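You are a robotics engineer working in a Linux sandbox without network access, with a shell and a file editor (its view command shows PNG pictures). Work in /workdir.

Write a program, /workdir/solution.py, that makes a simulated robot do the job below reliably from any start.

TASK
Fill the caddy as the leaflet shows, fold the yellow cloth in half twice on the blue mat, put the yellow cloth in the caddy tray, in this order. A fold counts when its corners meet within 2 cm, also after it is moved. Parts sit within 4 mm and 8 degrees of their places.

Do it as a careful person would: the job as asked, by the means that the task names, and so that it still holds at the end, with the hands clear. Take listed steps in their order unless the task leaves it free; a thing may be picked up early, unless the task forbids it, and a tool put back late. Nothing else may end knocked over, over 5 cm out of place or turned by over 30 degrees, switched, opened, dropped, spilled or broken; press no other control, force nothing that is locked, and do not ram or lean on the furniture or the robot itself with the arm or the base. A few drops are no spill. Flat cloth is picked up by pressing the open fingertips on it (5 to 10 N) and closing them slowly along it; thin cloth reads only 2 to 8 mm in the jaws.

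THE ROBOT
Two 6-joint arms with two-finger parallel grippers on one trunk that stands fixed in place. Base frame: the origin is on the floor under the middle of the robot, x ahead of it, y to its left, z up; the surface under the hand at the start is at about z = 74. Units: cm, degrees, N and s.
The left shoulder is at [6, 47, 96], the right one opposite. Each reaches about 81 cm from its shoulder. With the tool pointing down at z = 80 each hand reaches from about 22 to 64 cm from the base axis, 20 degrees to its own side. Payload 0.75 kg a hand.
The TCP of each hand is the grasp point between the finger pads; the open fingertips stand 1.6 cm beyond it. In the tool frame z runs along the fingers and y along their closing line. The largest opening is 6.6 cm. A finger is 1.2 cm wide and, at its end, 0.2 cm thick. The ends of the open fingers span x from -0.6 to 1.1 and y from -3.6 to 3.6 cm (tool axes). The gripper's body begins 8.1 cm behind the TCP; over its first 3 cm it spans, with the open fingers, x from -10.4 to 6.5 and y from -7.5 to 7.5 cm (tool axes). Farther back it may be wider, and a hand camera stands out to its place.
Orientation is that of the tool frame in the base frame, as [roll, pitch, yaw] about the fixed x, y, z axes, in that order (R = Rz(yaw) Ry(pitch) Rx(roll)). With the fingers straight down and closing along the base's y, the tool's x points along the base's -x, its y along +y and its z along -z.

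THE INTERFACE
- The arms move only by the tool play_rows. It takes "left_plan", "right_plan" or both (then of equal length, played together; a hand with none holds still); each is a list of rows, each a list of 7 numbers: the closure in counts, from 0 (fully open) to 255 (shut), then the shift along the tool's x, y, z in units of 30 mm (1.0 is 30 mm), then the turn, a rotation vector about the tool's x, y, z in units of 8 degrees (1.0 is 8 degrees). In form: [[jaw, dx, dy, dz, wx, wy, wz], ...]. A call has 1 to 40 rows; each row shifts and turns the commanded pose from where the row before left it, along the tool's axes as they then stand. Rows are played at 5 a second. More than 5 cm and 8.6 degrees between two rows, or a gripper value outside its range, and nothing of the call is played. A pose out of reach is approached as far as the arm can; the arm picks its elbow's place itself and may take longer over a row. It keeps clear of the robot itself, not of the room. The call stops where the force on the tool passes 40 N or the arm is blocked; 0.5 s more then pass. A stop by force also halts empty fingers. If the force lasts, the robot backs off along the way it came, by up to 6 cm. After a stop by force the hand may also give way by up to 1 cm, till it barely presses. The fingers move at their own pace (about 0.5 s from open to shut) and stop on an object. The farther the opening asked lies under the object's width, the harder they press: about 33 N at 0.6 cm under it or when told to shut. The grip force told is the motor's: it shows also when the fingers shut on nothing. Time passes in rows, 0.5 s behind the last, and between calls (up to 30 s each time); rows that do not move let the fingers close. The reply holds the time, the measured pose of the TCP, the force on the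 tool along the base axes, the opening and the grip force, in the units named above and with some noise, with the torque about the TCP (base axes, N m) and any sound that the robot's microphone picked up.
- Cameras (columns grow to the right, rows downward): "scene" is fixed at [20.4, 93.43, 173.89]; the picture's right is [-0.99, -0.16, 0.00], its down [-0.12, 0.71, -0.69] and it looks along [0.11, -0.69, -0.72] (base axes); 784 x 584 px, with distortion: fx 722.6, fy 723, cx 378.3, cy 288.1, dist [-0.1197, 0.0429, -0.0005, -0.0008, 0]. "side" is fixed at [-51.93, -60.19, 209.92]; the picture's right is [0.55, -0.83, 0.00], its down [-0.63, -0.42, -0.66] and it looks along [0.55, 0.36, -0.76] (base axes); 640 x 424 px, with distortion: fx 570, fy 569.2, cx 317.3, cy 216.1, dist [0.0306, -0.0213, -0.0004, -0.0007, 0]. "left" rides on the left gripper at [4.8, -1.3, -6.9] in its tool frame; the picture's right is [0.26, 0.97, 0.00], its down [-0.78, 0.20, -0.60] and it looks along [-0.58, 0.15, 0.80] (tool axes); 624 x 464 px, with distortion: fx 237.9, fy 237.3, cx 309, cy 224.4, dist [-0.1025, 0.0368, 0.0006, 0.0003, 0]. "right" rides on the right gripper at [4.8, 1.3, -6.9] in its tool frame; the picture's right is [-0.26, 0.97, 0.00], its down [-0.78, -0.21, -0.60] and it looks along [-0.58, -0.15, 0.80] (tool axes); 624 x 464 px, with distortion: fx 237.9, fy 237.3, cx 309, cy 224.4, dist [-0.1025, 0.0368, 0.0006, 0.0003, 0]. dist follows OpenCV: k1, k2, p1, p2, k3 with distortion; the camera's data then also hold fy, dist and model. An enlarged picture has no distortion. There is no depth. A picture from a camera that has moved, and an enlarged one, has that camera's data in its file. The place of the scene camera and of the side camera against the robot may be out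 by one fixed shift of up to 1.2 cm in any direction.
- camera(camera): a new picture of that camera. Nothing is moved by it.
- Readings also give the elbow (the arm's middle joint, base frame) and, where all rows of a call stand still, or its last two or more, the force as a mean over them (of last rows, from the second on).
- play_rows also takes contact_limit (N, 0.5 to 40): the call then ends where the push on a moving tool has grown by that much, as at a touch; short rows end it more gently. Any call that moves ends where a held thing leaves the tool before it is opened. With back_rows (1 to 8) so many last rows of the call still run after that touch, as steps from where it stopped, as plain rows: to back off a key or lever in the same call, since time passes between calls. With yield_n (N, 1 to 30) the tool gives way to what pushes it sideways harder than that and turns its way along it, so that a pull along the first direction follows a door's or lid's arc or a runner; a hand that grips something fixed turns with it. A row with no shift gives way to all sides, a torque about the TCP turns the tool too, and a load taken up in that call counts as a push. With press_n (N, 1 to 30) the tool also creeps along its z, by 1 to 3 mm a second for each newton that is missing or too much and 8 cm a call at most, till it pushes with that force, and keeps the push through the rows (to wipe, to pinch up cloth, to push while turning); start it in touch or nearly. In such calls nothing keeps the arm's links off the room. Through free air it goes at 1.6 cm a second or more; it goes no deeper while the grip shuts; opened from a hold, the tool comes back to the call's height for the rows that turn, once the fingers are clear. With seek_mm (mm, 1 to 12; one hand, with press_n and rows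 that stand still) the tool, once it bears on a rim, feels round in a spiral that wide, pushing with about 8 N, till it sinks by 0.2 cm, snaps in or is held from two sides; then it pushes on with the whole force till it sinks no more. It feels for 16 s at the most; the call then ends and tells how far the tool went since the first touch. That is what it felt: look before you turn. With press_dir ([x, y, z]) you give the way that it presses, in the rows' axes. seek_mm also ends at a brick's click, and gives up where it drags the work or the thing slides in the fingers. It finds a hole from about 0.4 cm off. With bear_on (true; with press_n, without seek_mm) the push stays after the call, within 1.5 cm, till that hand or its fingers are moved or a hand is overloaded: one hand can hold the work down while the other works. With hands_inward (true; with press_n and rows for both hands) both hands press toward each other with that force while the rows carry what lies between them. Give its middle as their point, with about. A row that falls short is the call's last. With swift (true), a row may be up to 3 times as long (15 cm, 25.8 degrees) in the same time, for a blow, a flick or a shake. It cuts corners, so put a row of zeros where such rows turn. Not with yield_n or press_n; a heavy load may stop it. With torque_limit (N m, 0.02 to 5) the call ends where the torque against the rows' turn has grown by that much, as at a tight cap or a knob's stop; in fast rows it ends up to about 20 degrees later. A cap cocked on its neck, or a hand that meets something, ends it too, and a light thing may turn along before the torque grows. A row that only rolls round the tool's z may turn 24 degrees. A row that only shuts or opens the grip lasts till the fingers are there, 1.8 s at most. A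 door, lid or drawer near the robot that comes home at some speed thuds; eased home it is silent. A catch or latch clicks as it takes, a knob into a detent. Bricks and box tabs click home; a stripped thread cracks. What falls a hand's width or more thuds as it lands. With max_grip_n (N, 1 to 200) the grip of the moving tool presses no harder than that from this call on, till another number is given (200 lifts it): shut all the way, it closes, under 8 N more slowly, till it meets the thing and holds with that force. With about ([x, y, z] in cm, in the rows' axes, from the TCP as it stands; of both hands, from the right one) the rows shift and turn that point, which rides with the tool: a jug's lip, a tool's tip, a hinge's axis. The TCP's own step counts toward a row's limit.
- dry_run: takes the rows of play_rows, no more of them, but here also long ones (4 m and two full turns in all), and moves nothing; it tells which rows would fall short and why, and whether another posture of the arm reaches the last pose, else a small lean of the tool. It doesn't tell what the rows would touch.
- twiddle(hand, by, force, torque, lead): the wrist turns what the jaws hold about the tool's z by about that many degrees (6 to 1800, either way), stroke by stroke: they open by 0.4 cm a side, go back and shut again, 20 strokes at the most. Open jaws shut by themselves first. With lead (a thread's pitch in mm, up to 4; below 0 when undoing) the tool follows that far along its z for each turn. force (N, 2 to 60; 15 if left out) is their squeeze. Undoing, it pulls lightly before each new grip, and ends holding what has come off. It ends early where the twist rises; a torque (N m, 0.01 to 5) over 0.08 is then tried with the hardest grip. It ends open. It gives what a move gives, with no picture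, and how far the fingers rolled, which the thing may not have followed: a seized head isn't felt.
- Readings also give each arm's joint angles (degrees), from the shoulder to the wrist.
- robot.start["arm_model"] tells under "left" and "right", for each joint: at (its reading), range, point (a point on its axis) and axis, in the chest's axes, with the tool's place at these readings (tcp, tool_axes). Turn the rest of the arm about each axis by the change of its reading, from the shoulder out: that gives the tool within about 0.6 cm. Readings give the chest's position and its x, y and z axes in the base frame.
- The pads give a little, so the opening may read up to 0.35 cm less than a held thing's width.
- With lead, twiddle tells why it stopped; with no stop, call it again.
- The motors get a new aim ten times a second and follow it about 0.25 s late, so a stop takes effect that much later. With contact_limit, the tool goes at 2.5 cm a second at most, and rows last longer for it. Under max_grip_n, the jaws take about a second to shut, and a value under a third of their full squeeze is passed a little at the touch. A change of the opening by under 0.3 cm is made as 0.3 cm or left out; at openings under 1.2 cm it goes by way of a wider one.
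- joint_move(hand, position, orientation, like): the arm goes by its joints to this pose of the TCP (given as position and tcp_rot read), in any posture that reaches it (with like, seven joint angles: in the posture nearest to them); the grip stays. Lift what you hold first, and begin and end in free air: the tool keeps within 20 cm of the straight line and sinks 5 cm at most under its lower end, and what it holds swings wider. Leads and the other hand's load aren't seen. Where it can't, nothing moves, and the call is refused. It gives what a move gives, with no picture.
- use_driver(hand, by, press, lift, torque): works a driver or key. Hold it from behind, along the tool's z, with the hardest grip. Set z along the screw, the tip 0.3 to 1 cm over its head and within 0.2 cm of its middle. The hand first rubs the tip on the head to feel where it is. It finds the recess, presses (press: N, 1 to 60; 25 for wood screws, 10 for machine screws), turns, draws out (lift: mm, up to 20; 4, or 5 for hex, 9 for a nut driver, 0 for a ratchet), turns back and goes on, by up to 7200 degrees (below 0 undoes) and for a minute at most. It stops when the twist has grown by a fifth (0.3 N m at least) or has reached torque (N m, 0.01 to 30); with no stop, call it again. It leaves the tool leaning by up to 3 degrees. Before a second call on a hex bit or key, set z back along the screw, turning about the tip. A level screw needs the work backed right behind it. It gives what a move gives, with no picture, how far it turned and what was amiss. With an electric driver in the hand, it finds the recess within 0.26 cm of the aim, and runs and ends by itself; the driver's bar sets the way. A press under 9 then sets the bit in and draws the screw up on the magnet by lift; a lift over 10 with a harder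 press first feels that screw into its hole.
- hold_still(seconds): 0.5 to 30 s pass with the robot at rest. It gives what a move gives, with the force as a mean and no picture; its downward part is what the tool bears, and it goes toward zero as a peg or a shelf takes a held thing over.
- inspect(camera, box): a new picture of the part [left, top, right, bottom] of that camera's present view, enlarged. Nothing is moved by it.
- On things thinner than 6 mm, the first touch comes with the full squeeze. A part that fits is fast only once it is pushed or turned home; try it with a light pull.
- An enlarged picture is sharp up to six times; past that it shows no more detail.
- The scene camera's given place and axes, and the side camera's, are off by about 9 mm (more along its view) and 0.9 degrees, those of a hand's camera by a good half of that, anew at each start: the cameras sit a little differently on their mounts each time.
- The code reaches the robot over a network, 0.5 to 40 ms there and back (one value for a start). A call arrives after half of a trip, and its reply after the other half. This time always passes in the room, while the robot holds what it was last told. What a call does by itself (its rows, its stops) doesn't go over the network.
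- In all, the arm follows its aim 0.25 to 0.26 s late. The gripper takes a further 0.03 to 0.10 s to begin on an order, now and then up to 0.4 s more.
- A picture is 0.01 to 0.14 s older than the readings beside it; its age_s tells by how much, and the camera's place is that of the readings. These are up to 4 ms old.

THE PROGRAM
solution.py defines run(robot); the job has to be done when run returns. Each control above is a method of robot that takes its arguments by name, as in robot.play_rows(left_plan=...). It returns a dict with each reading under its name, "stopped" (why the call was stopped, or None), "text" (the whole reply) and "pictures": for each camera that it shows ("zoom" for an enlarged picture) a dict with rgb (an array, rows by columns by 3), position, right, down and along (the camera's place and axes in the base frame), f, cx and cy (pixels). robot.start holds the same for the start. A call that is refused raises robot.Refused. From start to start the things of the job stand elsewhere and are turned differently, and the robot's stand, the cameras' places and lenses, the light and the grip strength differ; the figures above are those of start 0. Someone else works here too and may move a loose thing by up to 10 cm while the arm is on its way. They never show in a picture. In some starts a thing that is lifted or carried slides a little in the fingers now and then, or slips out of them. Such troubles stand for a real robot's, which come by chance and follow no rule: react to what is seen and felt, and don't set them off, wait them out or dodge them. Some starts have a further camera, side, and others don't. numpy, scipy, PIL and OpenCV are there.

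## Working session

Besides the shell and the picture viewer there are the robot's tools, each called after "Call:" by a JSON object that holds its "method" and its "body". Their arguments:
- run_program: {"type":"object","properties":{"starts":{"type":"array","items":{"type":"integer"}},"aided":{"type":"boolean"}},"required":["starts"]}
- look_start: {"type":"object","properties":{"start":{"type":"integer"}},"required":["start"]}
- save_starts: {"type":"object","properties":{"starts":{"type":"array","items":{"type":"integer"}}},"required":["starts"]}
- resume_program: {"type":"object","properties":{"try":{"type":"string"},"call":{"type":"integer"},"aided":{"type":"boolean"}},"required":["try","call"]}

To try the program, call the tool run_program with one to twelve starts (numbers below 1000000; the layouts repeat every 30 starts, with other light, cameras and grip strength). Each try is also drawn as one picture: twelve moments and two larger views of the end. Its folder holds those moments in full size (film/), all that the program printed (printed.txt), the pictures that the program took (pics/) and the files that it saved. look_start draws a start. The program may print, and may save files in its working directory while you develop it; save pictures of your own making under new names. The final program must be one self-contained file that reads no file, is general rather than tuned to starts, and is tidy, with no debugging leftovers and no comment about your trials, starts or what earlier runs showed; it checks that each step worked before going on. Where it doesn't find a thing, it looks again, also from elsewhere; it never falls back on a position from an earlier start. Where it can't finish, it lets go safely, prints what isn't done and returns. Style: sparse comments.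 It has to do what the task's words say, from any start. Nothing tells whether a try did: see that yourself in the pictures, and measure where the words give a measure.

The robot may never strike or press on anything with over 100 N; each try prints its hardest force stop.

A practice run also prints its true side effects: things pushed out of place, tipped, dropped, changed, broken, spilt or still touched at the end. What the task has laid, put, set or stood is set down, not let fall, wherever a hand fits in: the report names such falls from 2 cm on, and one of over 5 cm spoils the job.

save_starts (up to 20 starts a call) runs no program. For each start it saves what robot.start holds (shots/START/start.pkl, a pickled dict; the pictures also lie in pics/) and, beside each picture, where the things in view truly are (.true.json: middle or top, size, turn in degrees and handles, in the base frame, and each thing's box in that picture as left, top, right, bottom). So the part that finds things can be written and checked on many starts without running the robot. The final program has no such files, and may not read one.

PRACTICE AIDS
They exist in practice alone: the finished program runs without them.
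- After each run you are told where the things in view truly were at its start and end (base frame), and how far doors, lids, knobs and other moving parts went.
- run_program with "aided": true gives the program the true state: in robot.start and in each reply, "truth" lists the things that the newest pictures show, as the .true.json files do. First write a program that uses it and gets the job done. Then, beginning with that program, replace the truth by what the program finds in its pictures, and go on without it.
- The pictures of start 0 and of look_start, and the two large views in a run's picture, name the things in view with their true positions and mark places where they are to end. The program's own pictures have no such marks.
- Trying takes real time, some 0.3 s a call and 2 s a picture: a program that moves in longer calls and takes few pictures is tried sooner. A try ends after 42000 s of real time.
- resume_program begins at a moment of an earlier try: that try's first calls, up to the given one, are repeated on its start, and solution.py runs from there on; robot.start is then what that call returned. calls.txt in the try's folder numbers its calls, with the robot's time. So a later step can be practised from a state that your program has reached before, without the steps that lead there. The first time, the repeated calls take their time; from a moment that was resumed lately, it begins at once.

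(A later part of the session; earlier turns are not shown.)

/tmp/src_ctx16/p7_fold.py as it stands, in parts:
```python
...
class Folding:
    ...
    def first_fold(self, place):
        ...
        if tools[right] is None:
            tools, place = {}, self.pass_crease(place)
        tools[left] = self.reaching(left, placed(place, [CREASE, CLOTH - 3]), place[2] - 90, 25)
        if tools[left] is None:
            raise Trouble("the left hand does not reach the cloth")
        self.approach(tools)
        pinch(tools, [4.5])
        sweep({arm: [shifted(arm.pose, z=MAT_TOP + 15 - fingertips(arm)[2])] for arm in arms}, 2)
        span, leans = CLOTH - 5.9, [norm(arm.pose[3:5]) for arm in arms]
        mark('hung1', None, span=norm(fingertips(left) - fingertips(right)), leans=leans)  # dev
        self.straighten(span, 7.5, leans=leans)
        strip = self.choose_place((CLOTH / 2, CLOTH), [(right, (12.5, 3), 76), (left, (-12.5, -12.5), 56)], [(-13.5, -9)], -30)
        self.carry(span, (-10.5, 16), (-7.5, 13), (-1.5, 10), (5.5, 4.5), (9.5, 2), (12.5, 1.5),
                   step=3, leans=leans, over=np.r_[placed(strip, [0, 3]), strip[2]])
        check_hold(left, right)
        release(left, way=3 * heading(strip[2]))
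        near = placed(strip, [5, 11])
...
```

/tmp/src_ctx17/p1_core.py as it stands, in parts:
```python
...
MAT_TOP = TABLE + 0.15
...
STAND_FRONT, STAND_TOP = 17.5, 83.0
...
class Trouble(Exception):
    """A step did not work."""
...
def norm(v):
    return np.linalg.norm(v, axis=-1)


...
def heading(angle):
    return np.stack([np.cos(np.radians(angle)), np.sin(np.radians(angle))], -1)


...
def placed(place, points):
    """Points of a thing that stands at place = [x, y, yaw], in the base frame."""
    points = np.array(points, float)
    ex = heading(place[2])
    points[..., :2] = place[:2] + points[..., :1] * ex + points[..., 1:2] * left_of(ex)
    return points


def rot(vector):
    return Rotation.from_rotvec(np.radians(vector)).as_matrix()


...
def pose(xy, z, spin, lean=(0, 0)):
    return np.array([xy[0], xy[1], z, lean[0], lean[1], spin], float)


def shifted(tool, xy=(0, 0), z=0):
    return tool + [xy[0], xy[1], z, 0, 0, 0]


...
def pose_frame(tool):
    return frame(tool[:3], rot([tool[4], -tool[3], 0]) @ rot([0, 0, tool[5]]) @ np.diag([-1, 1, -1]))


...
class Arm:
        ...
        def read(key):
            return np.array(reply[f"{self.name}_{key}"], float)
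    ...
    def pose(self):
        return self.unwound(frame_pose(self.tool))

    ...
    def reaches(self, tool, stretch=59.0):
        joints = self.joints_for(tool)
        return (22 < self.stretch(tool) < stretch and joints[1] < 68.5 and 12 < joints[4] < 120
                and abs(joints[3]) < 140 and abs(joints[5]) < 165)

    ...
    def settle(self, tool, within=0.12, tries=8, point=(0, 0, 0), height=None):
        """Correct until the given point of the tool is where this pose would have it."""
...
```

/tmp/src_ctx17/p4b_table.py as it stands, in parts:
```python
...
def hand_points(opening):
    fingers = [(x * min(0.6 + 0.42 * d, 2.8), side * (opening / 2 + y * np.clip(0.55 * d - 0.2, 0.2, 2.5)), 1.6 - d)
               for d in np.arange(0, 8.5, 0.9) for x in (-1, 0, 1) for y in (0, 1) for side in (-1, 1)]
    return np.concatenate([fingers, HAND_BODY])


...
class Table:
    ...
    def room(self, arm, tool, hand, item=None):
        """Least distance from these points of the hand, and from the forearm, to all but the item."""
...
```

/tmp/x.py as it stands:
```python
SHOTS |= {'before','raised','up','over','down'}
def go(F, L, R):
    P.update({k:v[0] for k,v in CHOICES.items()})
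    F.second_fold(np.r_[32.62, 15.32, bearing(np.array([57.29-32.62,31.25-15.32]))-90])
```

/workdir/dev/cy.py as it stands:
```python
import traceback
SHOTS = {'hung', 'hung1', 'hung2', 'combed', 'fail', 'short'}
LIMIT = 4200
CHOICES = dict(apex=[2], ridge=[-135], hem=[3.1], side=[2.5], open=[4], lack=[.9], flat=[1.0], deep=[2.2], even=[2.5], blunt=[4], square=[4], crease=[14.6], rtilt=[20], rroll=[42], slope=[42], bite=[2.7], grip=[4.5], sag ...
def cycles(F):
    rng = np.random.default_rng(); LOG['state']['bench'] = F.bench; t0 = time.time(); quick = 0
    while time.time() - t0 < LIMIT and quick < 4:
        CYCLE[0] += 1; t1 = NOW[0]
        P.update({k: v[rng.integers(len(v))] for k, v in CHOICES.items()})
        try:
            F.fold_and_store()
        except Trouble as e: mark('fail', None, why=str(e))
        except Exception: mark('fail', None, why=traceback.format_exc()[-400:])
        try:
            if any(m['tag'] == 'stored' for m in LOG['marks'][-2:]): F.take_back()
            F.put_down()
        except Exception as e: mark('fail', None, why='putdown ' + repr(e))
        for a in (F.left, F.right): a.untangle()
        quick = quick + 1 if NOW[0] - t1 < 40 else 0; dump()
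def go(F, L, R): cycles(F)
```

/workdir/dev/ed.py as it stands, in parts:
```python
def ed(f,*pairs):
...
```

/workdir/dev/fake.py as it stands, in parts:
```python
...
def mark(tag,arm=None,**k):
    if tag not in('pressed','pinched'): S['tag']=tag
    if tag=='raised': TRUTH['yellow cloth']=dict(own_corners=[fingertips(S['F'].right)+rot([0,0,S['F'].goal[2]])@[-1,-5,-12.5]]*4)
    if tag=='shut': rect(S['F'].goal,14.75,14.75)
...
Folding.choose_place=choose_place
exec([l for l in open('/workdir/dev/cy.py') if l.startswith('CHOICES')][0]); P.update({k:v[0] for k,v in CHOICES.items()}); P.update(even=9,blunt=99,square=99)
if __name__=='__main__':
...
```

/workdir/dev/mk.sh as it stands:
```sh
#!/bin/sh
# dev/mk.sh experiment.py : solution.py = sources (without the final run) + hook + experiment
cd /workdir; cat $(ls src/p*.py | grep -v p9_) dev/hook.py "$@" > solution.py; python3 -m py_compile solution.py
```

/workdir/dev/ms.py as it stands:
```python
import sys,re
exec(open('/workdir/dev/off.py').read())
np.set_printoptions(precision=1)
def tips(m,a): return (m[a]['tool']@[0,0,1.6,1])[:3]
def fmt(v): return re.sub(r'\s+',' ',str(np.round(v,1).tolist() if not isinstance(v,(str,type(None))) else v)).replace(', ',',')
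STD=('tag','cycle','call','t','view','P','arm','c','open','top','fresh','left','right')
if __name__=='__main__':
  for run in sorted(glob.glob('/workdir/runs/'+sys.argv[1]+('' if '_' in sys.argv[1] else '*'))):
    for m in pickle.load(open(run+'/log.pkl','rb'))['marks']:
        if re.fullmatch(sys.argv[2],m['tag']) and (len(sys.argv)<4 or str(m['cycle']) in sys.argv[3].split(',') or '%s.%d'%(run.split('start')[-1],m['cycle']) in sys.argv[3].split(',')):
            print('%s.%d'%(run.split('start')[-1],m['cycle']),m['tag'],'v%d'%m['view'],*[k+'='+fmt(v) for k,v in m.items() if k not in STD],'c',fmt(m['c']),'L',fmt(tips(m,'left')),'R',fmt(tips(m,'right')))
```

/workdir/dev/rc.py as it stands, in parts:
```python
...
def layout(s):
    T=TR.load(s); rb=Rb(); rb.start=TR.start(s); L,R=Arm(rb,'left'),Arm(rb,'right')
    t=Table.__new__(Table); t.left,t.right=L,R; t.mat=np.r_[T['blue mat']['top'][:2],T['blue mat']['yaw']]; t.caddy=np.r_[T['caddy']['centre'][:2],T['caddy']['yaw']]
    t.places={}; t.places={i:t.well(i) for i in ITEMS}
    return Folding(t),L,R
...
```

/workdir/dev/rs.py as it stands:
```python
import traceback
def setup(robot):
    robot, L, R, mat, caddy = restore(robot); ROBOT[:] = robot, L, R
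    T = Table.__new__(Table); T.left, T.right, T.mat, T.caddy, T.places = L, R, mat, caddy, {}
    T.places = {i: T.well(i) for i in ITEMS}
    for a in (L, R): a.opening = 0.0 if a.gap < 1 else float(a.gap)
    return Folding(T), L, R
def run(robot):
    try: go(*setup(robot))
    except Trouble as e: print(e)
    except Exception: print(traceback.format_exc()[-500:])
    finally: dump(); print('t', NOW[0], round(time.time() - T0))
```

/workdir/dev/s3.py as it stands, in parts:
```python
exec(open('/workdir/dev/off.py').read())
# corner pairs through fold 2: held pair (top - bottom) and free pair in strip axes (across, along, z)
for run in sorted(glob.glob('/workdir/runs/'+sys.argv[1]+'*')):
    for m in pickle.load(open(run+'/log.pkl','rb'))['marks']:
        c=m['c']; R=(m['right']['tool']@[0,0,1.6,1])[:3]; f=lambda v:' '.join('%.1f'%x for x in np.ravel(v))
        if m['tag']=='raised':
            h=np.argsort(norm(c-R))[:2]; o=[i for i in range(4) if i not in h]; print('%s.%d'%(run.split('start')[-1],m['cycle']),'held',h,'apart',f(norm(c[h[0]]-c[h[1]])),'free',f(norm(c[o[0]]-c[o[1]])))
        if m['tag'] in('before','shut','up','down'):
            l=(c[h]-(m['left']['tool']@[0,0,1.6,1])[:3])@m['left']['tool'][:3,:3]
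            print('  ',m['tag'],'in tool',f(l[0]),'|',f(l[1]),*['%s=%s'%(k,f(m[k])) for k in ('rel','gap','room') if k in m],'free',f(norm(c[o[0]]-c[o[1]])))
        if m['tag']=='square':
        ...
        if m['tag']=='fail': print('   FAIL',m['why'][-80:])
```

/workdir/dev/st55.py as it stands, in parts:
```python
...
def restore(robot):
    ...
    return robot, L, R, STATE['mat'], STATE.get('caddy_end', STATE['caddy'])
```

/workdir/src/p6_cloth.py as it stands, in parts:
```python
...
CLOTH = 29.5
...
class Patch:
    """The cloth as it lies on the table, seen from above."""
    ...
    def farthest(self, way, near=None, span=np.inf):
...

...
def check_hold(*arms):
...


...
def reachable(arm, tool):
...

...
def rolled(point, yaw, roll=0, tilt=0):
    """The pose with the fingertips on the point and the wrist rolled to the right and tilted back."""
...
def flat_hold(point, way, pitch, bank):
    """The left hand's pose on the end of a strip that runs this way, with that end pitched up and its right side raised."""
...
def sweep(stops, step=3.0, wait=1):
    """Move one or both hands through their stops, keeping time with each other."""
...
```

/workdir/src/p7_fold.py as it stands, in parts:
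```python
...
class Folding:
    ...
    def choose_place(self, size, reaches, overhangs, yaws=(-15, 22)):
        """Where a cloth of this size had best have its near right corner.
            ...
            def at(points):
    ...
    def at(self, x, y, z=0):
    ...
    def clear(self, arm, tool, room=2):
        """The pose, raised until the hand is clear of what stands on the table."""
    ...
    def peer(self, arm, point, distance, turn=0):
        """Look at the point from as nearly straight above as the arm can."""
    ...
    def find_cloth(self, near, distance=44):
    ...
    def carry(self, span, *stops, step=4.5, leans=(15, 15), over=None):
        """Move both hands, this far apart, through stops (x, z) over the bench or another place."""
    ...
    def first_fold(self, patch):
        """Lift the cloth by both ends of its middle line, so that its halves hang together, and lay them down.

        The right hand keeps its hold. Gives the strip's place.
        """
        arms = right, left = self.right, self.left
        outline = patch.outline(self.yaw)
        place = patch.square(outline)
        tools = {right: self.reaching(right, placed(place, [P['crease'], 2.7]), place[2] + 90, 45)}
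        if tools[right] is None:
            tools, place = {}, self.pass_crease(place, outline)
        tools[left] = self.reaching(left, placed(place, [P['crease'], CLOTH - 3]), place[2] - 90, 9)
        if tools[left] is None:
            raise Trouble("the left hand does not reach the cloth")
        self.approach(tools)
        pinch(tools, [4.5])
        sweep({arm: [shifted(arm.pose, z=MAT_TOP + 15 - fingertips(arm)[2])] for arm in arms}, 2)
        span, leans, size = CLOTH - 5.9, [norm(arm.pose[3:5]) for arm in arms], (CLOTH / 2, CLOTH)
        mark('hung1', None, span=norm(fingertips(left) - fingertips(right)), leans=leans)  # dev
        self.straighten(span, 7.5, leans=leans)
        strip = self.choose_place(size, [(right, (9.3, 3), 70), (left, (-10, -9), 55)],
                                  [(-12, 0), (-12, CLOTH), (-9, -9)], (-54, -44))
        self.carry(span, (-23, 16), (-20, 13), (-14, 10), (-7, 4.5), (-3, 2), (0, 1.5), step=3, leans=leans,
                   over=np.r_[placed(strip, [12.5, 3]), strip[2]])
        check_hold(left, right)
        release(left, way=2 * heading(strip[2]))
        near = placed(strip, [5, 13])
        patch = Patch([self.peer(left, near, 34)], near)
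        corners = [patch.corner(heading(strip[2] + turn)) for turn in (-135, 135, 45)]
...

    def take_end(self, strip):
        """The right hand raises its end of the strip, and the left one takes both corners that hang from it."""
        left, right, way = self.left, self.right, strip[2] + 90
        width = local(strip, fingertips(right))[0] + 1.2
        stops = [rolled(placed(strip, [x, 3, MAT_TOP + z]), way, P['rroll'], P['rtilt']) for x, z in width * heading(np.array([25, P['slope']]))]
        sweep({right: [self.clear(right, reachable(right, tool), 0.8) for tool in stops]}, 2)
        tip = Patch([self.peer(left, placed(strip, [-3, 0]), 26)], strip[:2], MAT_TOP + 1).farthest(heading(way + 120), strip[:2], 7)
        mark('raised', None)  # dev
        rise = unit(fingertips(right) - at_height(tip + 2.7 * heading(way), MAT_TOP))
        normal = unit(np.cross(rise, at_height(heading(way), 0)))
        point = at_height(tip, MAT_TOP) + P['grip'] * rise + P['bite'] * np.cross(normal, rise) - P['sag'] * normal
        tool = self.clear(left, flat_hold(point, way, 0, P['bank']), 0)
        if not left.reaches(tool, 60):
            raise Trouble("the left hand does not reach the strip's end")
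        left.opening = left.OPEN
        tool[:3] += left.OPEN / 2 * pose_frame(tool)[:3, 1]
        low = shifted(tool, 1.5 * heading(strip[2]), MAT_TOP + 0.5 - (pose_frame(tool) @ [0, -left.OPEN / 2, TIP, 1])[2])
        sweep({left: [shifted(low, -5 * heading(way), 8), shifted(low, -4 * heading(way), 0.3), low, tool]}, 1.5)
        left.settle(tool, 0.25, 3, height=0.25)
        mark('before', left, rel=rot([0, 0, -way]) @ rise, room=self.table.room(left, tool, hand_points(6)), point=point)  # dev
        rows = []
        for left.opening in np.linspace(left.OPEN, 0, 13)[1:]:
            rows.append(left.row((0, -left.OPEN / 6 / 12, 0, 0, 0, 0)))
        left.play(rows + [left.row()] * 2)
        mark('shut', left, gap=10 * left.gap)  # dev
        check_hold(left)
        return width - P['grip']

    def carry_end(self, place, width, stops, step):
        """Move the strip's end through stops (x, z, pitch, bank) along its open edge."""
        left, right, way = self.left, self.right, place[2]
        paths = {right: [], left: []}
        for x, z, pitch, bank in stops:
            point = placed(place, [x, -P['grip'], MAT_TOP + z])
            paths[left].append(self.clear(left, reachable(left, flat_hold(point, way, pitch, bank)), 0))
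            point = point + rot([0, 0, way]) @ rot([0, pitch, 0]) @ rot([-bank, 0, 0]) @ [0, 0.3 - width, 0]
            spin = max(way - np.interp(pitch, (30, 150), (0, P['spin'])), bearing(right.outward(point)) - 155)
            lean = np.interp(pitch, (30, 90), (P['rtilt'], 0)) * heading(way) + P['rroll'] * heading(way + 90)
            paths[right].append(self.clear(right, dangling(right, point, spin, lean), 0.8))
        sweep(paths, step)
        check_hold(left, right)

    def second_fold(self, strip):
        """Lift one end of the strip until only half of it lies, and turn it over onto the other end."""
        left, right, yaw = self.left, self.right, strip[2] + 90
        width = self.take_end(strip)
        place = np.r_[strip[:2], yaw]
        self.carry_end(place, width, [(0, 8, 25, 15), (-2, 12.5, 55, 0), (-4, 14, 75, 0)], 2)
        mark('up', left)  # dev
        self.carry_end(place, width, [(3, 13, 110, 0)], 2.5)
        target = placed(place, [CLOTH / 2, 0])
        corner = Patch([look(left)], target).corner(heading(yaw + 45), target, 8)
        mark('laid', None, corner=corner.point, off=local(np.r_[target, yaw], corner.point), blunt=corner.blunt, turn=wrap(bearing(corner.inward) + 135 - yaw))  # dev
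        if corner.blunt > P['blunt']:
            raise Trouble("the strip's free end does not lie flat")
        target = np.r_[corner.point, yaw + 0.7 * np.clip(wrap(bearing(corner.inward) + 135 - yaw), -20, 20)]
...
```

Call:
{"method": "resume_program", "body": {"try": "094_start55", "call": 352, "aided": true}}

```text
start 55: the program ran to its end; ended at 574 s after 25 calls; force stops 0; side effects: screen cloth is still touched; picture: runs/098_start55/film.png
truly, at the start (base frame, cm): air duster middle [30.6, -3.7, 79.9], turned -101.0 degrees; putty pot middle [28.4, -20.5, 76.8], turned 137.0 degrees; screen spray middle [32.1, -10.4, 79.3], turned 51.0 degrees; swab tube middle [29.6, 2.0, 78.0], turned 95.0 degrees; keyboard brush middle [26.2, -9.1, 77.8], turned -59.0 degrees; yellow cloth middle [55.0, 25.1, 76.1], its own corners [[43.8, 27.1, 75.4], [48.0, 23.1, 74.3], [58.9, 15.5, 74.3], [61.8, 37.7, 74.4]], 30% lying open; blue mat top [50.3, 23.5, 74.2], turned -98.0 degrees; caddy tray top [47.4, -11.4, 74.4], turned -98.0 degrees; caddy middle [50.3, -11.8, 75.5], turned -98.0 degrees
truly, at the end (base frame, cm): air duster middle [61.0, -6.7, 80.3], turned -157.0 degrees; putty pot middle [60.1, -11.9, 77.2], turned 99.0 degrees; screen spray middle [59.3, -16.6, 79.7], turned 106.0 degrees; swab tube middle [58.4, -20.9, 78.4], turned 101.0 degrees; keyboard brush middle [57.7, -24.6, 78.2], turned -49.0 degrees; yellow cloth middle [47.5, 12.6, 74.9], its own corners [[54.0, 26.9, 74.5], [34.2, 5.2, 74.6], [32.9, 5.8, 74.4], [52.8, 27.5, 74.8]], 45% lying open; blue mat top [50.3, 23.5, 74.2], turned -98.0 degrees; caddy tray top [46.3, -12.6, 74.4], turned -101.0 degrees; caddy middle [49.3, -13.2, 75.5], turned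 -101.0 degrees; fan carton middle [49.6, 57.4, 75.2], turned -91.0 degrees; white spares box right front ear middle [46.2, 66.7, 74.1], turned to -0.0 degrees (shut 90.0, open 0.0); leaflet middle [87.1, -4.9, 87.3], turned -100.0 degrees
truly, parts that move: white spares box right front ear turns from 90 (shut) to 0 (open) degrees: -0 at the start, -0 to -0 on the way, -0 at the end
t 573.7 69
```

```bash
cd /workdir && python3 dev/ms.py 098 raised | sed 's/loc=[^ ]*//; s/ L \[[^]]*\]//'; python3 dev/tg.py 098 'raised|flat' 4
```

```text
55.0 raised v0 v=[15,40,0,6]  c [[56.9,30.2,74.5],[32.8,12.7,74.4],[32.1,13.0,74.5],[55.8,30.9,74.8]] R [42.4,5.7,81.0]
55.0 raised v1 v=[15,40,0,9]  c [[56.1,29.2,74.5],[33.0,10.5,74.4],[32.2,10.7,74.3],[55.0,29.9,74.8]] R [42.2,5.9,83.3]
55.0 raised v2 v=[15,40,0,12]  c [[54.9,27.7,74.5],[34.8,6.6,74.8],[33.9,6.9,74.3],[53.8,28.4,74.8]] R [42.3,5.9,86.1]
55.0 raised v4 v=[42,40,0,6]  c [[55.1,27.4,74.5],[31.6,9.1,74.4],[30.8,10.0,74.3],[53.9,28.1,74.8]] R [42.2,6.0,80.1]
55.0 raised v5 v=[42,40,0,9]  c [[55.0,27.4,74.5],[32.4,8.5,75.3],[31.1,9.3,74.8],[53.9,28.1,74.8]] R [42.5,5.6,82.7]
55.0 raised v6 v=[42,40,0,12]  c [[55.0,27.4,74.5],[35.2,6.6,75.0],[34.7,6.7,74.3],[53.9,28.1,74.8]] R [42.3,5.9,86.1]
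55.0 raised v8 v=[42,15,0,6]  c [[55.0,27.4,74.5],[32.7,8.0,74.4],[31.4,8.9,74.3],[53.9,28.1,74.8]] R [42.2,5.8,80.0]
55.0 raised v9 v=[42,15,0,9]  c [[55.0,27.4,74.5],[32.5,8.3,75.2],[30.9,9.4,74.8],[53.9,28.1,74.8]] R [42.2,5.7,82.6]
55.0 raised v10 v=[42,15,0,12]  c [[54.0,26.9,74.5],[33.8,5.9,75.7],[31.7,6.9,76.8],[52.8,27.5,74.8]] R [42.4,5.8,86.2]
12
```

View /workdir/view/a.png

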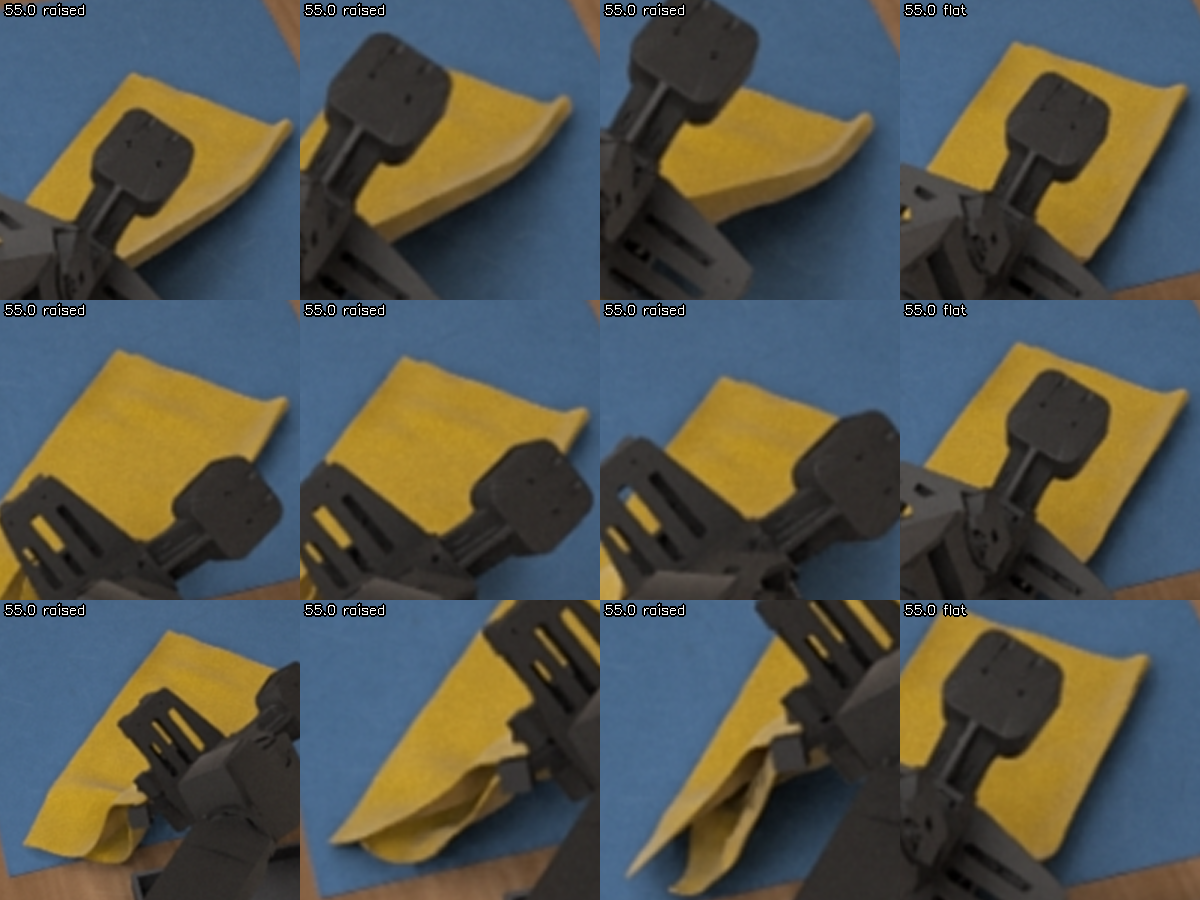

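```bash
cd /workdir; cat > /tmp/k3.py <<'E'
exec(open('/workdir/dev/rc.py').read().split("if __name__")[0])
np.set_printoptions(precision=0,suppress=True,linewidth=200)
for n,strip in ((25,(32.6,15.3,-57)),(4,(36,29,-70))):
  F,L,R=layout(n); strip=np.array(strip,float); way=strip[2]+90
  for rr,rt in ((15,40),(42,40),(60,40)):
   r=reachable(R,rolled(placed(strip,[13.2,3,MAT_TOP+12]),way,rr,rt)); B=pose_frame(r); b=hand_points(0); o=''
   for bank,splay,dive in ((25,10,30),(45,10,30),(45,0,20),(65,-15,15),(45,25,40)):
    P.update(splay=splay,dive=dive)
    t=flat_hold(placed(strip,[10,-2.5,MAT_TOP+3]),way+15,0,bank); a=hand_points(6);A=pose_frame(t)
    d=KDTree(a@A[:3,:3].T+A[:3,3]).query(b@B[:3,:3].T+B[:3,3])[0].min()
    o+=' | %d,%d,%d d%.1f r%.1f'%(bank,splay,dive,d,F.table.room(L,t,a))
   print(n,rr,rt,r[3:5],o)
E
python3 /tmp/k3.py
```

```text
25 15 40 [27. 32.]  | 25,10,30 d2.8 r-1.4 | 45,10,30 d3.5 r-4.5 | 45,0,20 d2.4 r-4.6 | 65,-15,15 d0.6 r-2.6 | 45,25,40 d5.2 r-5.0
25 42 40 [17. 52.]  | 25,10,30 d2.1 r-1.4 | 45,10,30 d3.8 r-4.5 | 45,0,20 d2.3 r-4.6 | 65,-15,15 d0.3 r-2.6 | 45,25,40 d6.0 r-5.0
25 60 40 [12. 65.]  | 25,10,30 d2.1 r-1.4 | 45,10,30 d4.0 r-4.5 | 45,0,20 d2.2 r-4.6 | 65,-15,15 d0.6 r-2.6 | 45,25,40 d6.6 r-5.0
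4 15 40 [38. 32.]  | 25,10,30 d1.9 r-1.4 | 45,10,30 d2.8 r-4.5 | 45,0,20 d1.8 r-4.6 | 65,-15,15 d0.6 r-2.6 | 45,25,40 d4.3 r-5.0
4 42 40 [28. 46.]  | 25,10,30 d2.1 r-1.4 | 45,10,30 d3.7 r-4.5 | 45,0,20 d2.2 r-4.6 | 65,-15,15 d0.3 r-2.6 | 45,25,40 d6.0 r-5.0
4 60 40 [23. 53.]  | 25,10,30 d2.3 r-1.4 | 45,10,30 d4.7 r-4.5 | 45,0,20 d2.7 r-4.6 | 65,-15,15 d0.5 r-2.6 | 45,25,40 d7.2 r-5.0
```

```bash
cd /workdir && cat > /tmp/e1.py <<'E'
exec(open('/workdir/dev/ed.py').read())
ed('src/p7_fold.py',
("        stops = [rolled(placed(strip, [x, 3, MAT_TOP + z])","        left.settle(tool, 0.25, 3, height=0.25)"),
'''        stops = [rolled(placed(strip, [x, y, MAT_TOP + z]), way, 15, P['rtilt']) for x, y, z in ((13.2, 4, 6), (13.2, 7, P['high']))]
        sweep({right: [self.clear(right, reachable(right, tool), 0.8) for tool in stops]}, 2)
        tip = Patch([self.peer(left, placed(strip, [0, 0]), 26)], strip[:2]).farthest(heading(way + 150), placed(strip, [7, -2]), 9)
        mark('raised', None, tip=tip)  # dev
        edge = np.r_[tip, strip[2] + P['turn']]
        tool = self.clear(left, flat_hold(placed(edge, [2.2, 0.8 + P['bite'], MAT_TOP + 3.4]), edge[2] + 90, 0, P['bank']), 0)
        if not left.reaches(tool, 60):
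            raise Trouble("the left hand does not reach the strip's end")
        left.opening = left.OPEN
        tool[:3] += left.OPEN / 2 * pose_frame(tool)[:3, 1]
        low = shifted(tool, 3.5 * heading(edge[2]), -1.4)
        sweep({left: [shifted(low, -5 * heading(way) - 8 * heading(edge[2]), 8), shifted(low, -4.5 * heading(way), 0.3), low, tool]}, 1.5)
''',"rel=rot([0, 0, -way]) @ rise, ","",", point=point)",")",
"(0, 8, 25, 15), (-2, 12.5, 55, 0)","(2, 9, 25, 15), (-1, 12.5, 55, 0)",
"point = placed(place, [x, -P['grip'], MAT_TOP + z])","point = placed(place, [x, -P['grip'] - bank / 4, MAT_TOP + z])")
ed('dev/cy.py',"rtilt=[20], rroll=[42], slope=[42], bite=[2.7], grip=[4.5], sag=[0.7], bank=[22], dive=[34], splay=[12]","rtilt=[42], rroll=[42], high=[11.5], turn=[12], bite=[2.5], grip=[4.2], bank=[30], dive=[36], splay=[10]")
E
python3 /tmp/e1.py; dev/mk.sh dev/st55.py dev/rs.py dev/cy.py /tmp/x.py
```

```text
(no output)
```

Call:
{"method": "resume_program", "body": {"try": "094_start55", "call": 352, "aided": true}}

```text
start 55: the program ran to its end; ended at 588 s after 27 calls; force stops 0; side effects: none; picture: runs/099_start55/film.png
truly, at the start (base frame, cm): air duster middle [30.6, -3.7, 79.9], turned -101.0 degrees; putty pot middle [28.4, -20.5, 76.8], turned 137.0 degrees; screen spray middle [32.1, -10.4, 79.3], turned 51.0 degrees; swab tube middle [29.6, 2.0, 78.0], turned 95.0 degrees; keyboard brush middle [26.2, -9.1, 77.8], turned -59.0 degrees; yellow cloth middle [55.0, 25.1, 76.1], its own corners [[43.8, 27.1, 75.4], [48.0, 23.1, 74.3], [58.9, 15.5, 74.3], [61.8, 37.7, 74.4]], 30% lying open; blue mat top [50.3, 23.5, 74.2], turned -98.0 degrees; caddy tray top [47.4, -11.4, 74.4], turned -98.0 degrees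; caddy middle [50.3, -11.8, 75.5], turned -98.0 degrees
truly, at the end (base frame, cm): air duster middle [61.9, -6.9, 80.3], turned -158.0 degrees; putty pot middle [60.7, -12.2, 77.2], turned 95.0 degrees; screen spray middle [59.8, -16.9, 79.7], turned 104.0 degrees; swab tube middle [58.8, -21.1, 78.4], turned 99.0 degrees; keyboard brush middle [58.0, -24.8, 78.2], turned -51.0 degrees; yellow cloth middle [46.5, 10.6, 74.9], its own corners [[50.2, 20.0, 74.4], [42.8, 3.8, 77.7], [48.2, 19.4, 76.0], [49.1, 21.0, 74.7]], 26% lying open; blue mat top [50.3, 23.5, 74.2], turned -98.0 degrees; caddy tray top [47.0, -12.4, 74.4], turned -103.0 degrees; caddy middle [49.9, -13.1, 75.5], turned -103.0 degrees
t 587.9 92
```

```bash
cd /workdir && python3 dev/s3.py 099; python3 dev/ms.py 099 'raised|before'; python3 dev/tg.py 099 'raised|before|shut|up|laid|over|down|square' 4
```

```text
55.0 held [1 2] apart 1.1 free 1.4
   before in tool 1.2 -5.9 -0.5 | 3.3 -5.2 -0.2 room=2.5 free 1.4
   shut in tool 1.4 -4.7 1.6 | 4.5 -2.8 -0.6 gap=1.9 free 1.5
   up in tool -7.7 -6.4 10.0 | 5.9 -0.6 0.2 free 1.4
   down in tool -4.6 -8.5 7.2 | 5.2 -2.3 0.2 free 1.3
   SQ 18.6 held -12.9 -10.4 | -0.5 0.5 free 1.5 0.0 | 1.1 1.4 sides 14.9 15.4 13.8 15.3 lack 0.9 0.2 0.0 0.6
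55.0 raised v1 tip=[38.2,7.8] c [[56.4,30.3,74.5],[38.9,7.8,74.8],[37.9,8.0,74.3],[55.2,30.9,74.8]] L [32.7,15.4,92.1] R [45.7,7.9,86.4]
55.0 before v3 room=2.5 c [[56.5,29.7,74.5],[40.3,7.7,75.0],[39.7,9.7,74.3],[55.3,30.3,74.8]] L [42.5,10.6,79.8] R [45.7,7.9,86.4]
8
```

View /workdir/view/a.png

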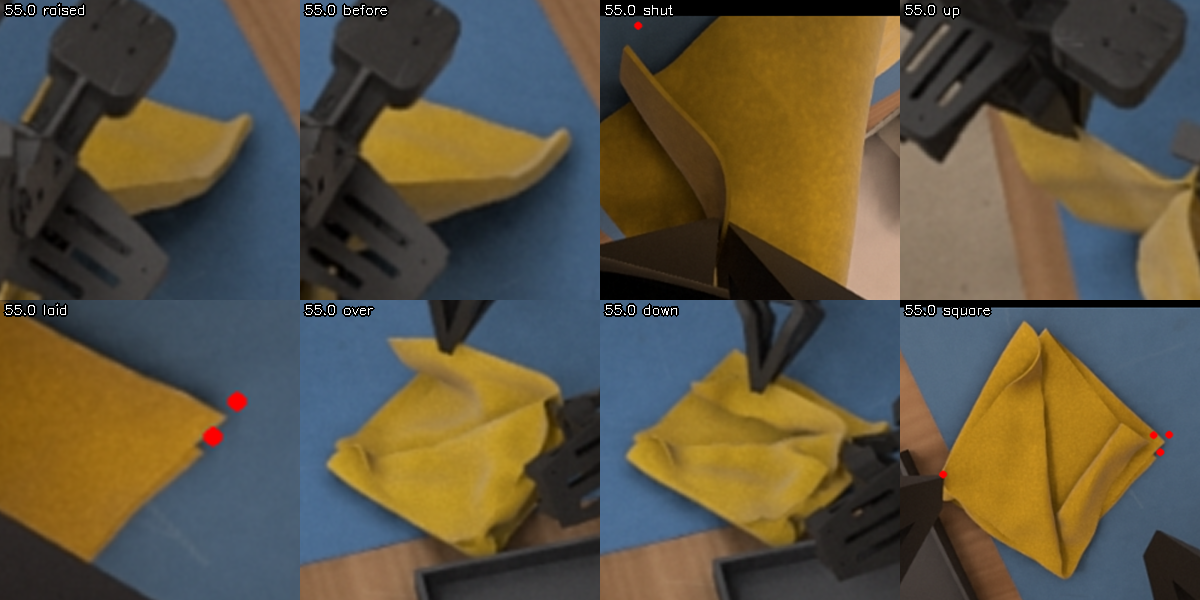

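```bash
cd /workdir; python3 - <<'E'
import cv2,numpy as np
a=cv2.imread('/workdir/start0/pics/000_scene.png'); b=cv2.imread('/workdir/start0/pics/000_side.png')
cv2.imwrite('/workdir/view/a.png',np.hstack([cv2.resize(a,(570,424)),b]))
E
```

```text
(no output)
```

View /workdir/view/a.png

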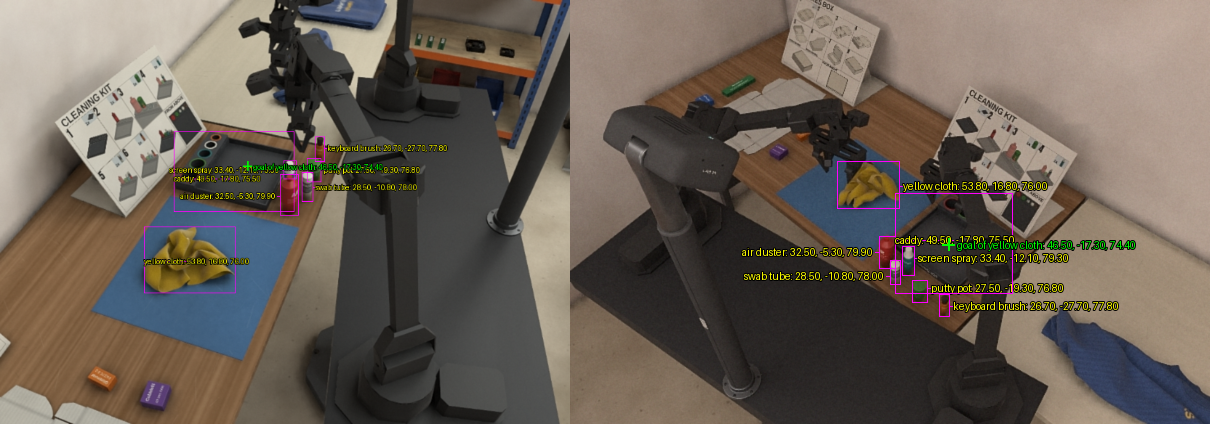

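```bash
cd /workdir && sed -n 345,353p runs/094_start55/calls.txt; cat runs/094_start55/log.txt | cut -c1-80 | head; cat > /tmp/x2.py <<'E'
SHOTS |= {'raised','flat'}
def go(F, L, R):
    span, leans = CLOTH - 5.9, [44, 9]
    sweep({arm: [reachable(arm, shifted(arm.pose, z=z)) for z in (6, 16)] for arm in (R, L)}, 2)
    F.carry(span, (9, 20), (0, 16.5), leans=leans, over=np.array([STAND_FRONT, 2, 0]))
    for k, over in enumerate((7, 5.5, 4.5, 3.5)):
        end = np.r_[placed(np.array([STAND_FRONT + over, 2 + over, 45]), [-12.8, 3]), 45]
        if k == 0:
            start = np.array([STAND_FRONT, 2, 0])
            F.carry(span, (0, 15), (0, 13.5), (0, 12.3), (0, 11.3), step=3, leans=leans, over=np.linspace(start, end, 5)[1:])
        else: F.carry(span, (0, 11.3), step=1, leans=leans, over=end)
        mark('raised', None, over=over)
E
dev/mk.sh dev/st55.py dev/rs.py dev/cy.py /tmp/x2.py
```

```text
345 532.2 s play_rows
346 532.2 s camera
347 537.1 s play_rows
348 543.1 s play_rows
349 545.6 s play_rows
350 547.0 s play_rows
351 551.4 s play_rows
352 551.4 s camera
353 554.2 s play_rows
[15 521 21] MARK pressed 4.48 4.48 {'aim': array([[46.34,  7.83],
       [49.78, 31.38]])}
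[18 530 41] MARK pinched 0.19 0.19 {'opening': 4.5, 'gap': [np.float64(1.9), np.
[20 532 47] MARK hung1 0.19 0.19 {'span': np.float64(24.048380607501514), 'leans
[26 551 93] MARK strip 6.59 0.19 {'sizes': (np.float64(15.248150900183749), np.f
[32 560 119] MARK before 5.98 0.19 {'moved': array([ 2.62, -3.96])}
[34 564 129] MARK shut 0.16 0.19 {'gap': np.float64(1.6)}
[40 570 144] MARK alone 0.16 2.50 {}
[43 573 152] MARK up 0.16 2.50 {}
[45 575 157] MARK laid 0.16 2.50 {'corner': array([48.61, 28.89]), 'off': array(
```

```bash
cd /workdir && cat > /tmp/e1.py <<'E'
exec(open('/workdir/dev/ed.py').read())
ed('src/p7_fold.py',
("        strip = self.choose_place(size,","    def take_end"),
'''        self.carry(span, (-8, 16), (-5, 13), (1, 10), (8, 4.5), (12, 2), (15, 1.5), step=3, leans=leans)
        check_hold(left, right)
        mark('lay1', None)  # dev
        return span, leans

''',"span, leans, size = CLOTH - 5.9, [norm(arm.pose[3:5]) for arm in arms], (CLOTH / 2, CLOTH)","span, leans = CLOTH - 5.9, [norm(arm.pose[3:5]) for arm in arms]",
('        """Lift the cloth by both ends of its middle line','        arms = right, left = self.right, self.left\n        outline'),
'''        """Lift the cloth by both ends of its middle line, so that its halves hang together, and lay them on the mat."""
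''')
ed('../tmp/x2.py',"    span, leans = CLOTH - 5.9, [44, 9]\n","    P.update({k:v[0] for k,v in CHOICES.items()}); span, leans = F.first_fold(F.find_cloth(F.at(12,14)[:2]))\n","'flat'}","'lay1'}")
E
python3 /tmp/e1.py; dev/mk.sh dev/st55.py dev/rs.py dev/cy.py /tmp/x2.py
```

```text
(no output)
```

Call:
{"method": "resume_program", "body": {"try": "068_start55", "call": 326, "aided": true}}

```text
start 55: the program ran to its end; ended at 554 s after 32 calls; force stops 0; side effects: screen cloth is still touched; picture: runs/100_start55/film.png
truly, at the start (base frame, cm): air duster middle [30.6, -3.7, 79.9], turned -101.0 degrees; putty pot middle [28.4, -20.5, 76.8], turned 137.0 degrees; screen spray middle [32.1, -10.4, 79.3], turned 51.0 degrees; swab tube middle [29.6, 2.0, 78.0], turned 95.0 degrees; keyboard brush middle [26.2, -9.1, 77.8], turned -59.0 degrees; yellow cloth middle [55.0, 25.1, 76.1], its own corners [[43.8, 27.1, 75.4], [48.0, 23.1, 74.3], [58.9, 15.5, 74.3], [61.8, 37.7, 74.4]], 30% lying open; blue mat top [50.3, 23.5, 74.2], turned -98.0 degrees; caddy tray top [47.4, -11.4, 74.4], turned -98.0 degrees; caddy middle [50.3, -11.8, 75.5], turned -98.0 degrees
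truly, at the end (base frame, cm): air duster middle [61.0, -6.7, 80.3], turned -157.0 degrees; putty pot middle [60.1, -11.9, 77.2], turned 99.0 degrees; screen spray middle [59.3, -16.6, 79.7], turned 106.0 degrees; swab tube middle [58.4, -20.9, 78.4], turned 101.0 degrees; keyboard brush middle [57.7, -24.6, 78.2], turned -49.0 degrees; yellow cloth middle [5.2, 11.1, 83.8], its own corners [[-0.5, 26.5, 83.5], [19.8, 5.3, 82.6], [20.1, 4.4, 82.6], [-0.1, 26.2, 83.4]], 48% lying open; blue mat top [50.3, 23.5, 74.2], turned -98.0 degrees; caddy tray top [46.3, -12.6, 74.4], turned -101.0 degrees
truly, parts that move: white spares box right side turns from 90 (shut) to 0 (open) degrees: 0 at the start, 0 to 0 on the way, 0 at the end; white spares box right front ear turns from 90 (shut) to 0 (open) degrees: -0 at the start, -0 to -0 on the way, -0 at the end; white spares box right back ear turns from 90 (shut) to 0 (open) degrees: 0 at the start, 0 to 0 on the way, 0 at the end; white spares box right lid wing turns from 90 (shut) to 0 (open) degrees: 0 at the start, 0 to 0 on the way, 0 at the end
t 553.6 109
```

```bash
cd /workdir; python3 dev/ms.py 100 'lay1|raised|short'; python3 dev/tg.py 100 'lay1|raised' 3
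```

```text
55.0 lay1 v6 c [[37.9,37.2,74.5],[35.6,7.6,74.4],[34.2,7.7,74.3],[37.3,37.1,74.7]] L [50.2,31.9,75.5] R [47.6,8.9,75.4]
55.0 raised v7 over=7 c [[4.1,30.0,83.5],[20.4,7.9,78.6],[20.5,7.0,77.9],[4.5,29.6,83.4]] L [-2.8,18.9,84.9] R [13.1,2.0,85.2]
55.0 raised v8 over=5.5 c [[1.3,28.6,83.5],[21.0,7.5,81.1],[21.4,6.6,80.9],[1.7,28.2,83.4]] L [-5.0,17.3,85.5] R [11.9,0.6,85.4]
55.0 raised v9 over=4.5 c [[0.5,27.7,83.5],[20.5,6.4,82.0],[20.9,5.5,81.8],[0.9,27.3,83.4]] L [-5.7,16.3,85.4] R [10.8,-0.3,85.5]
55.0 raised v10 over=3.5 c [[-0.5,26.5,83.5],[19.8,5.3,82.6],[20.1,4.4,82.6],[-0.1,26.2,83.4]] L [-6.8,15.3,85.5] R [9.9,-1.5,85.3]
5
```

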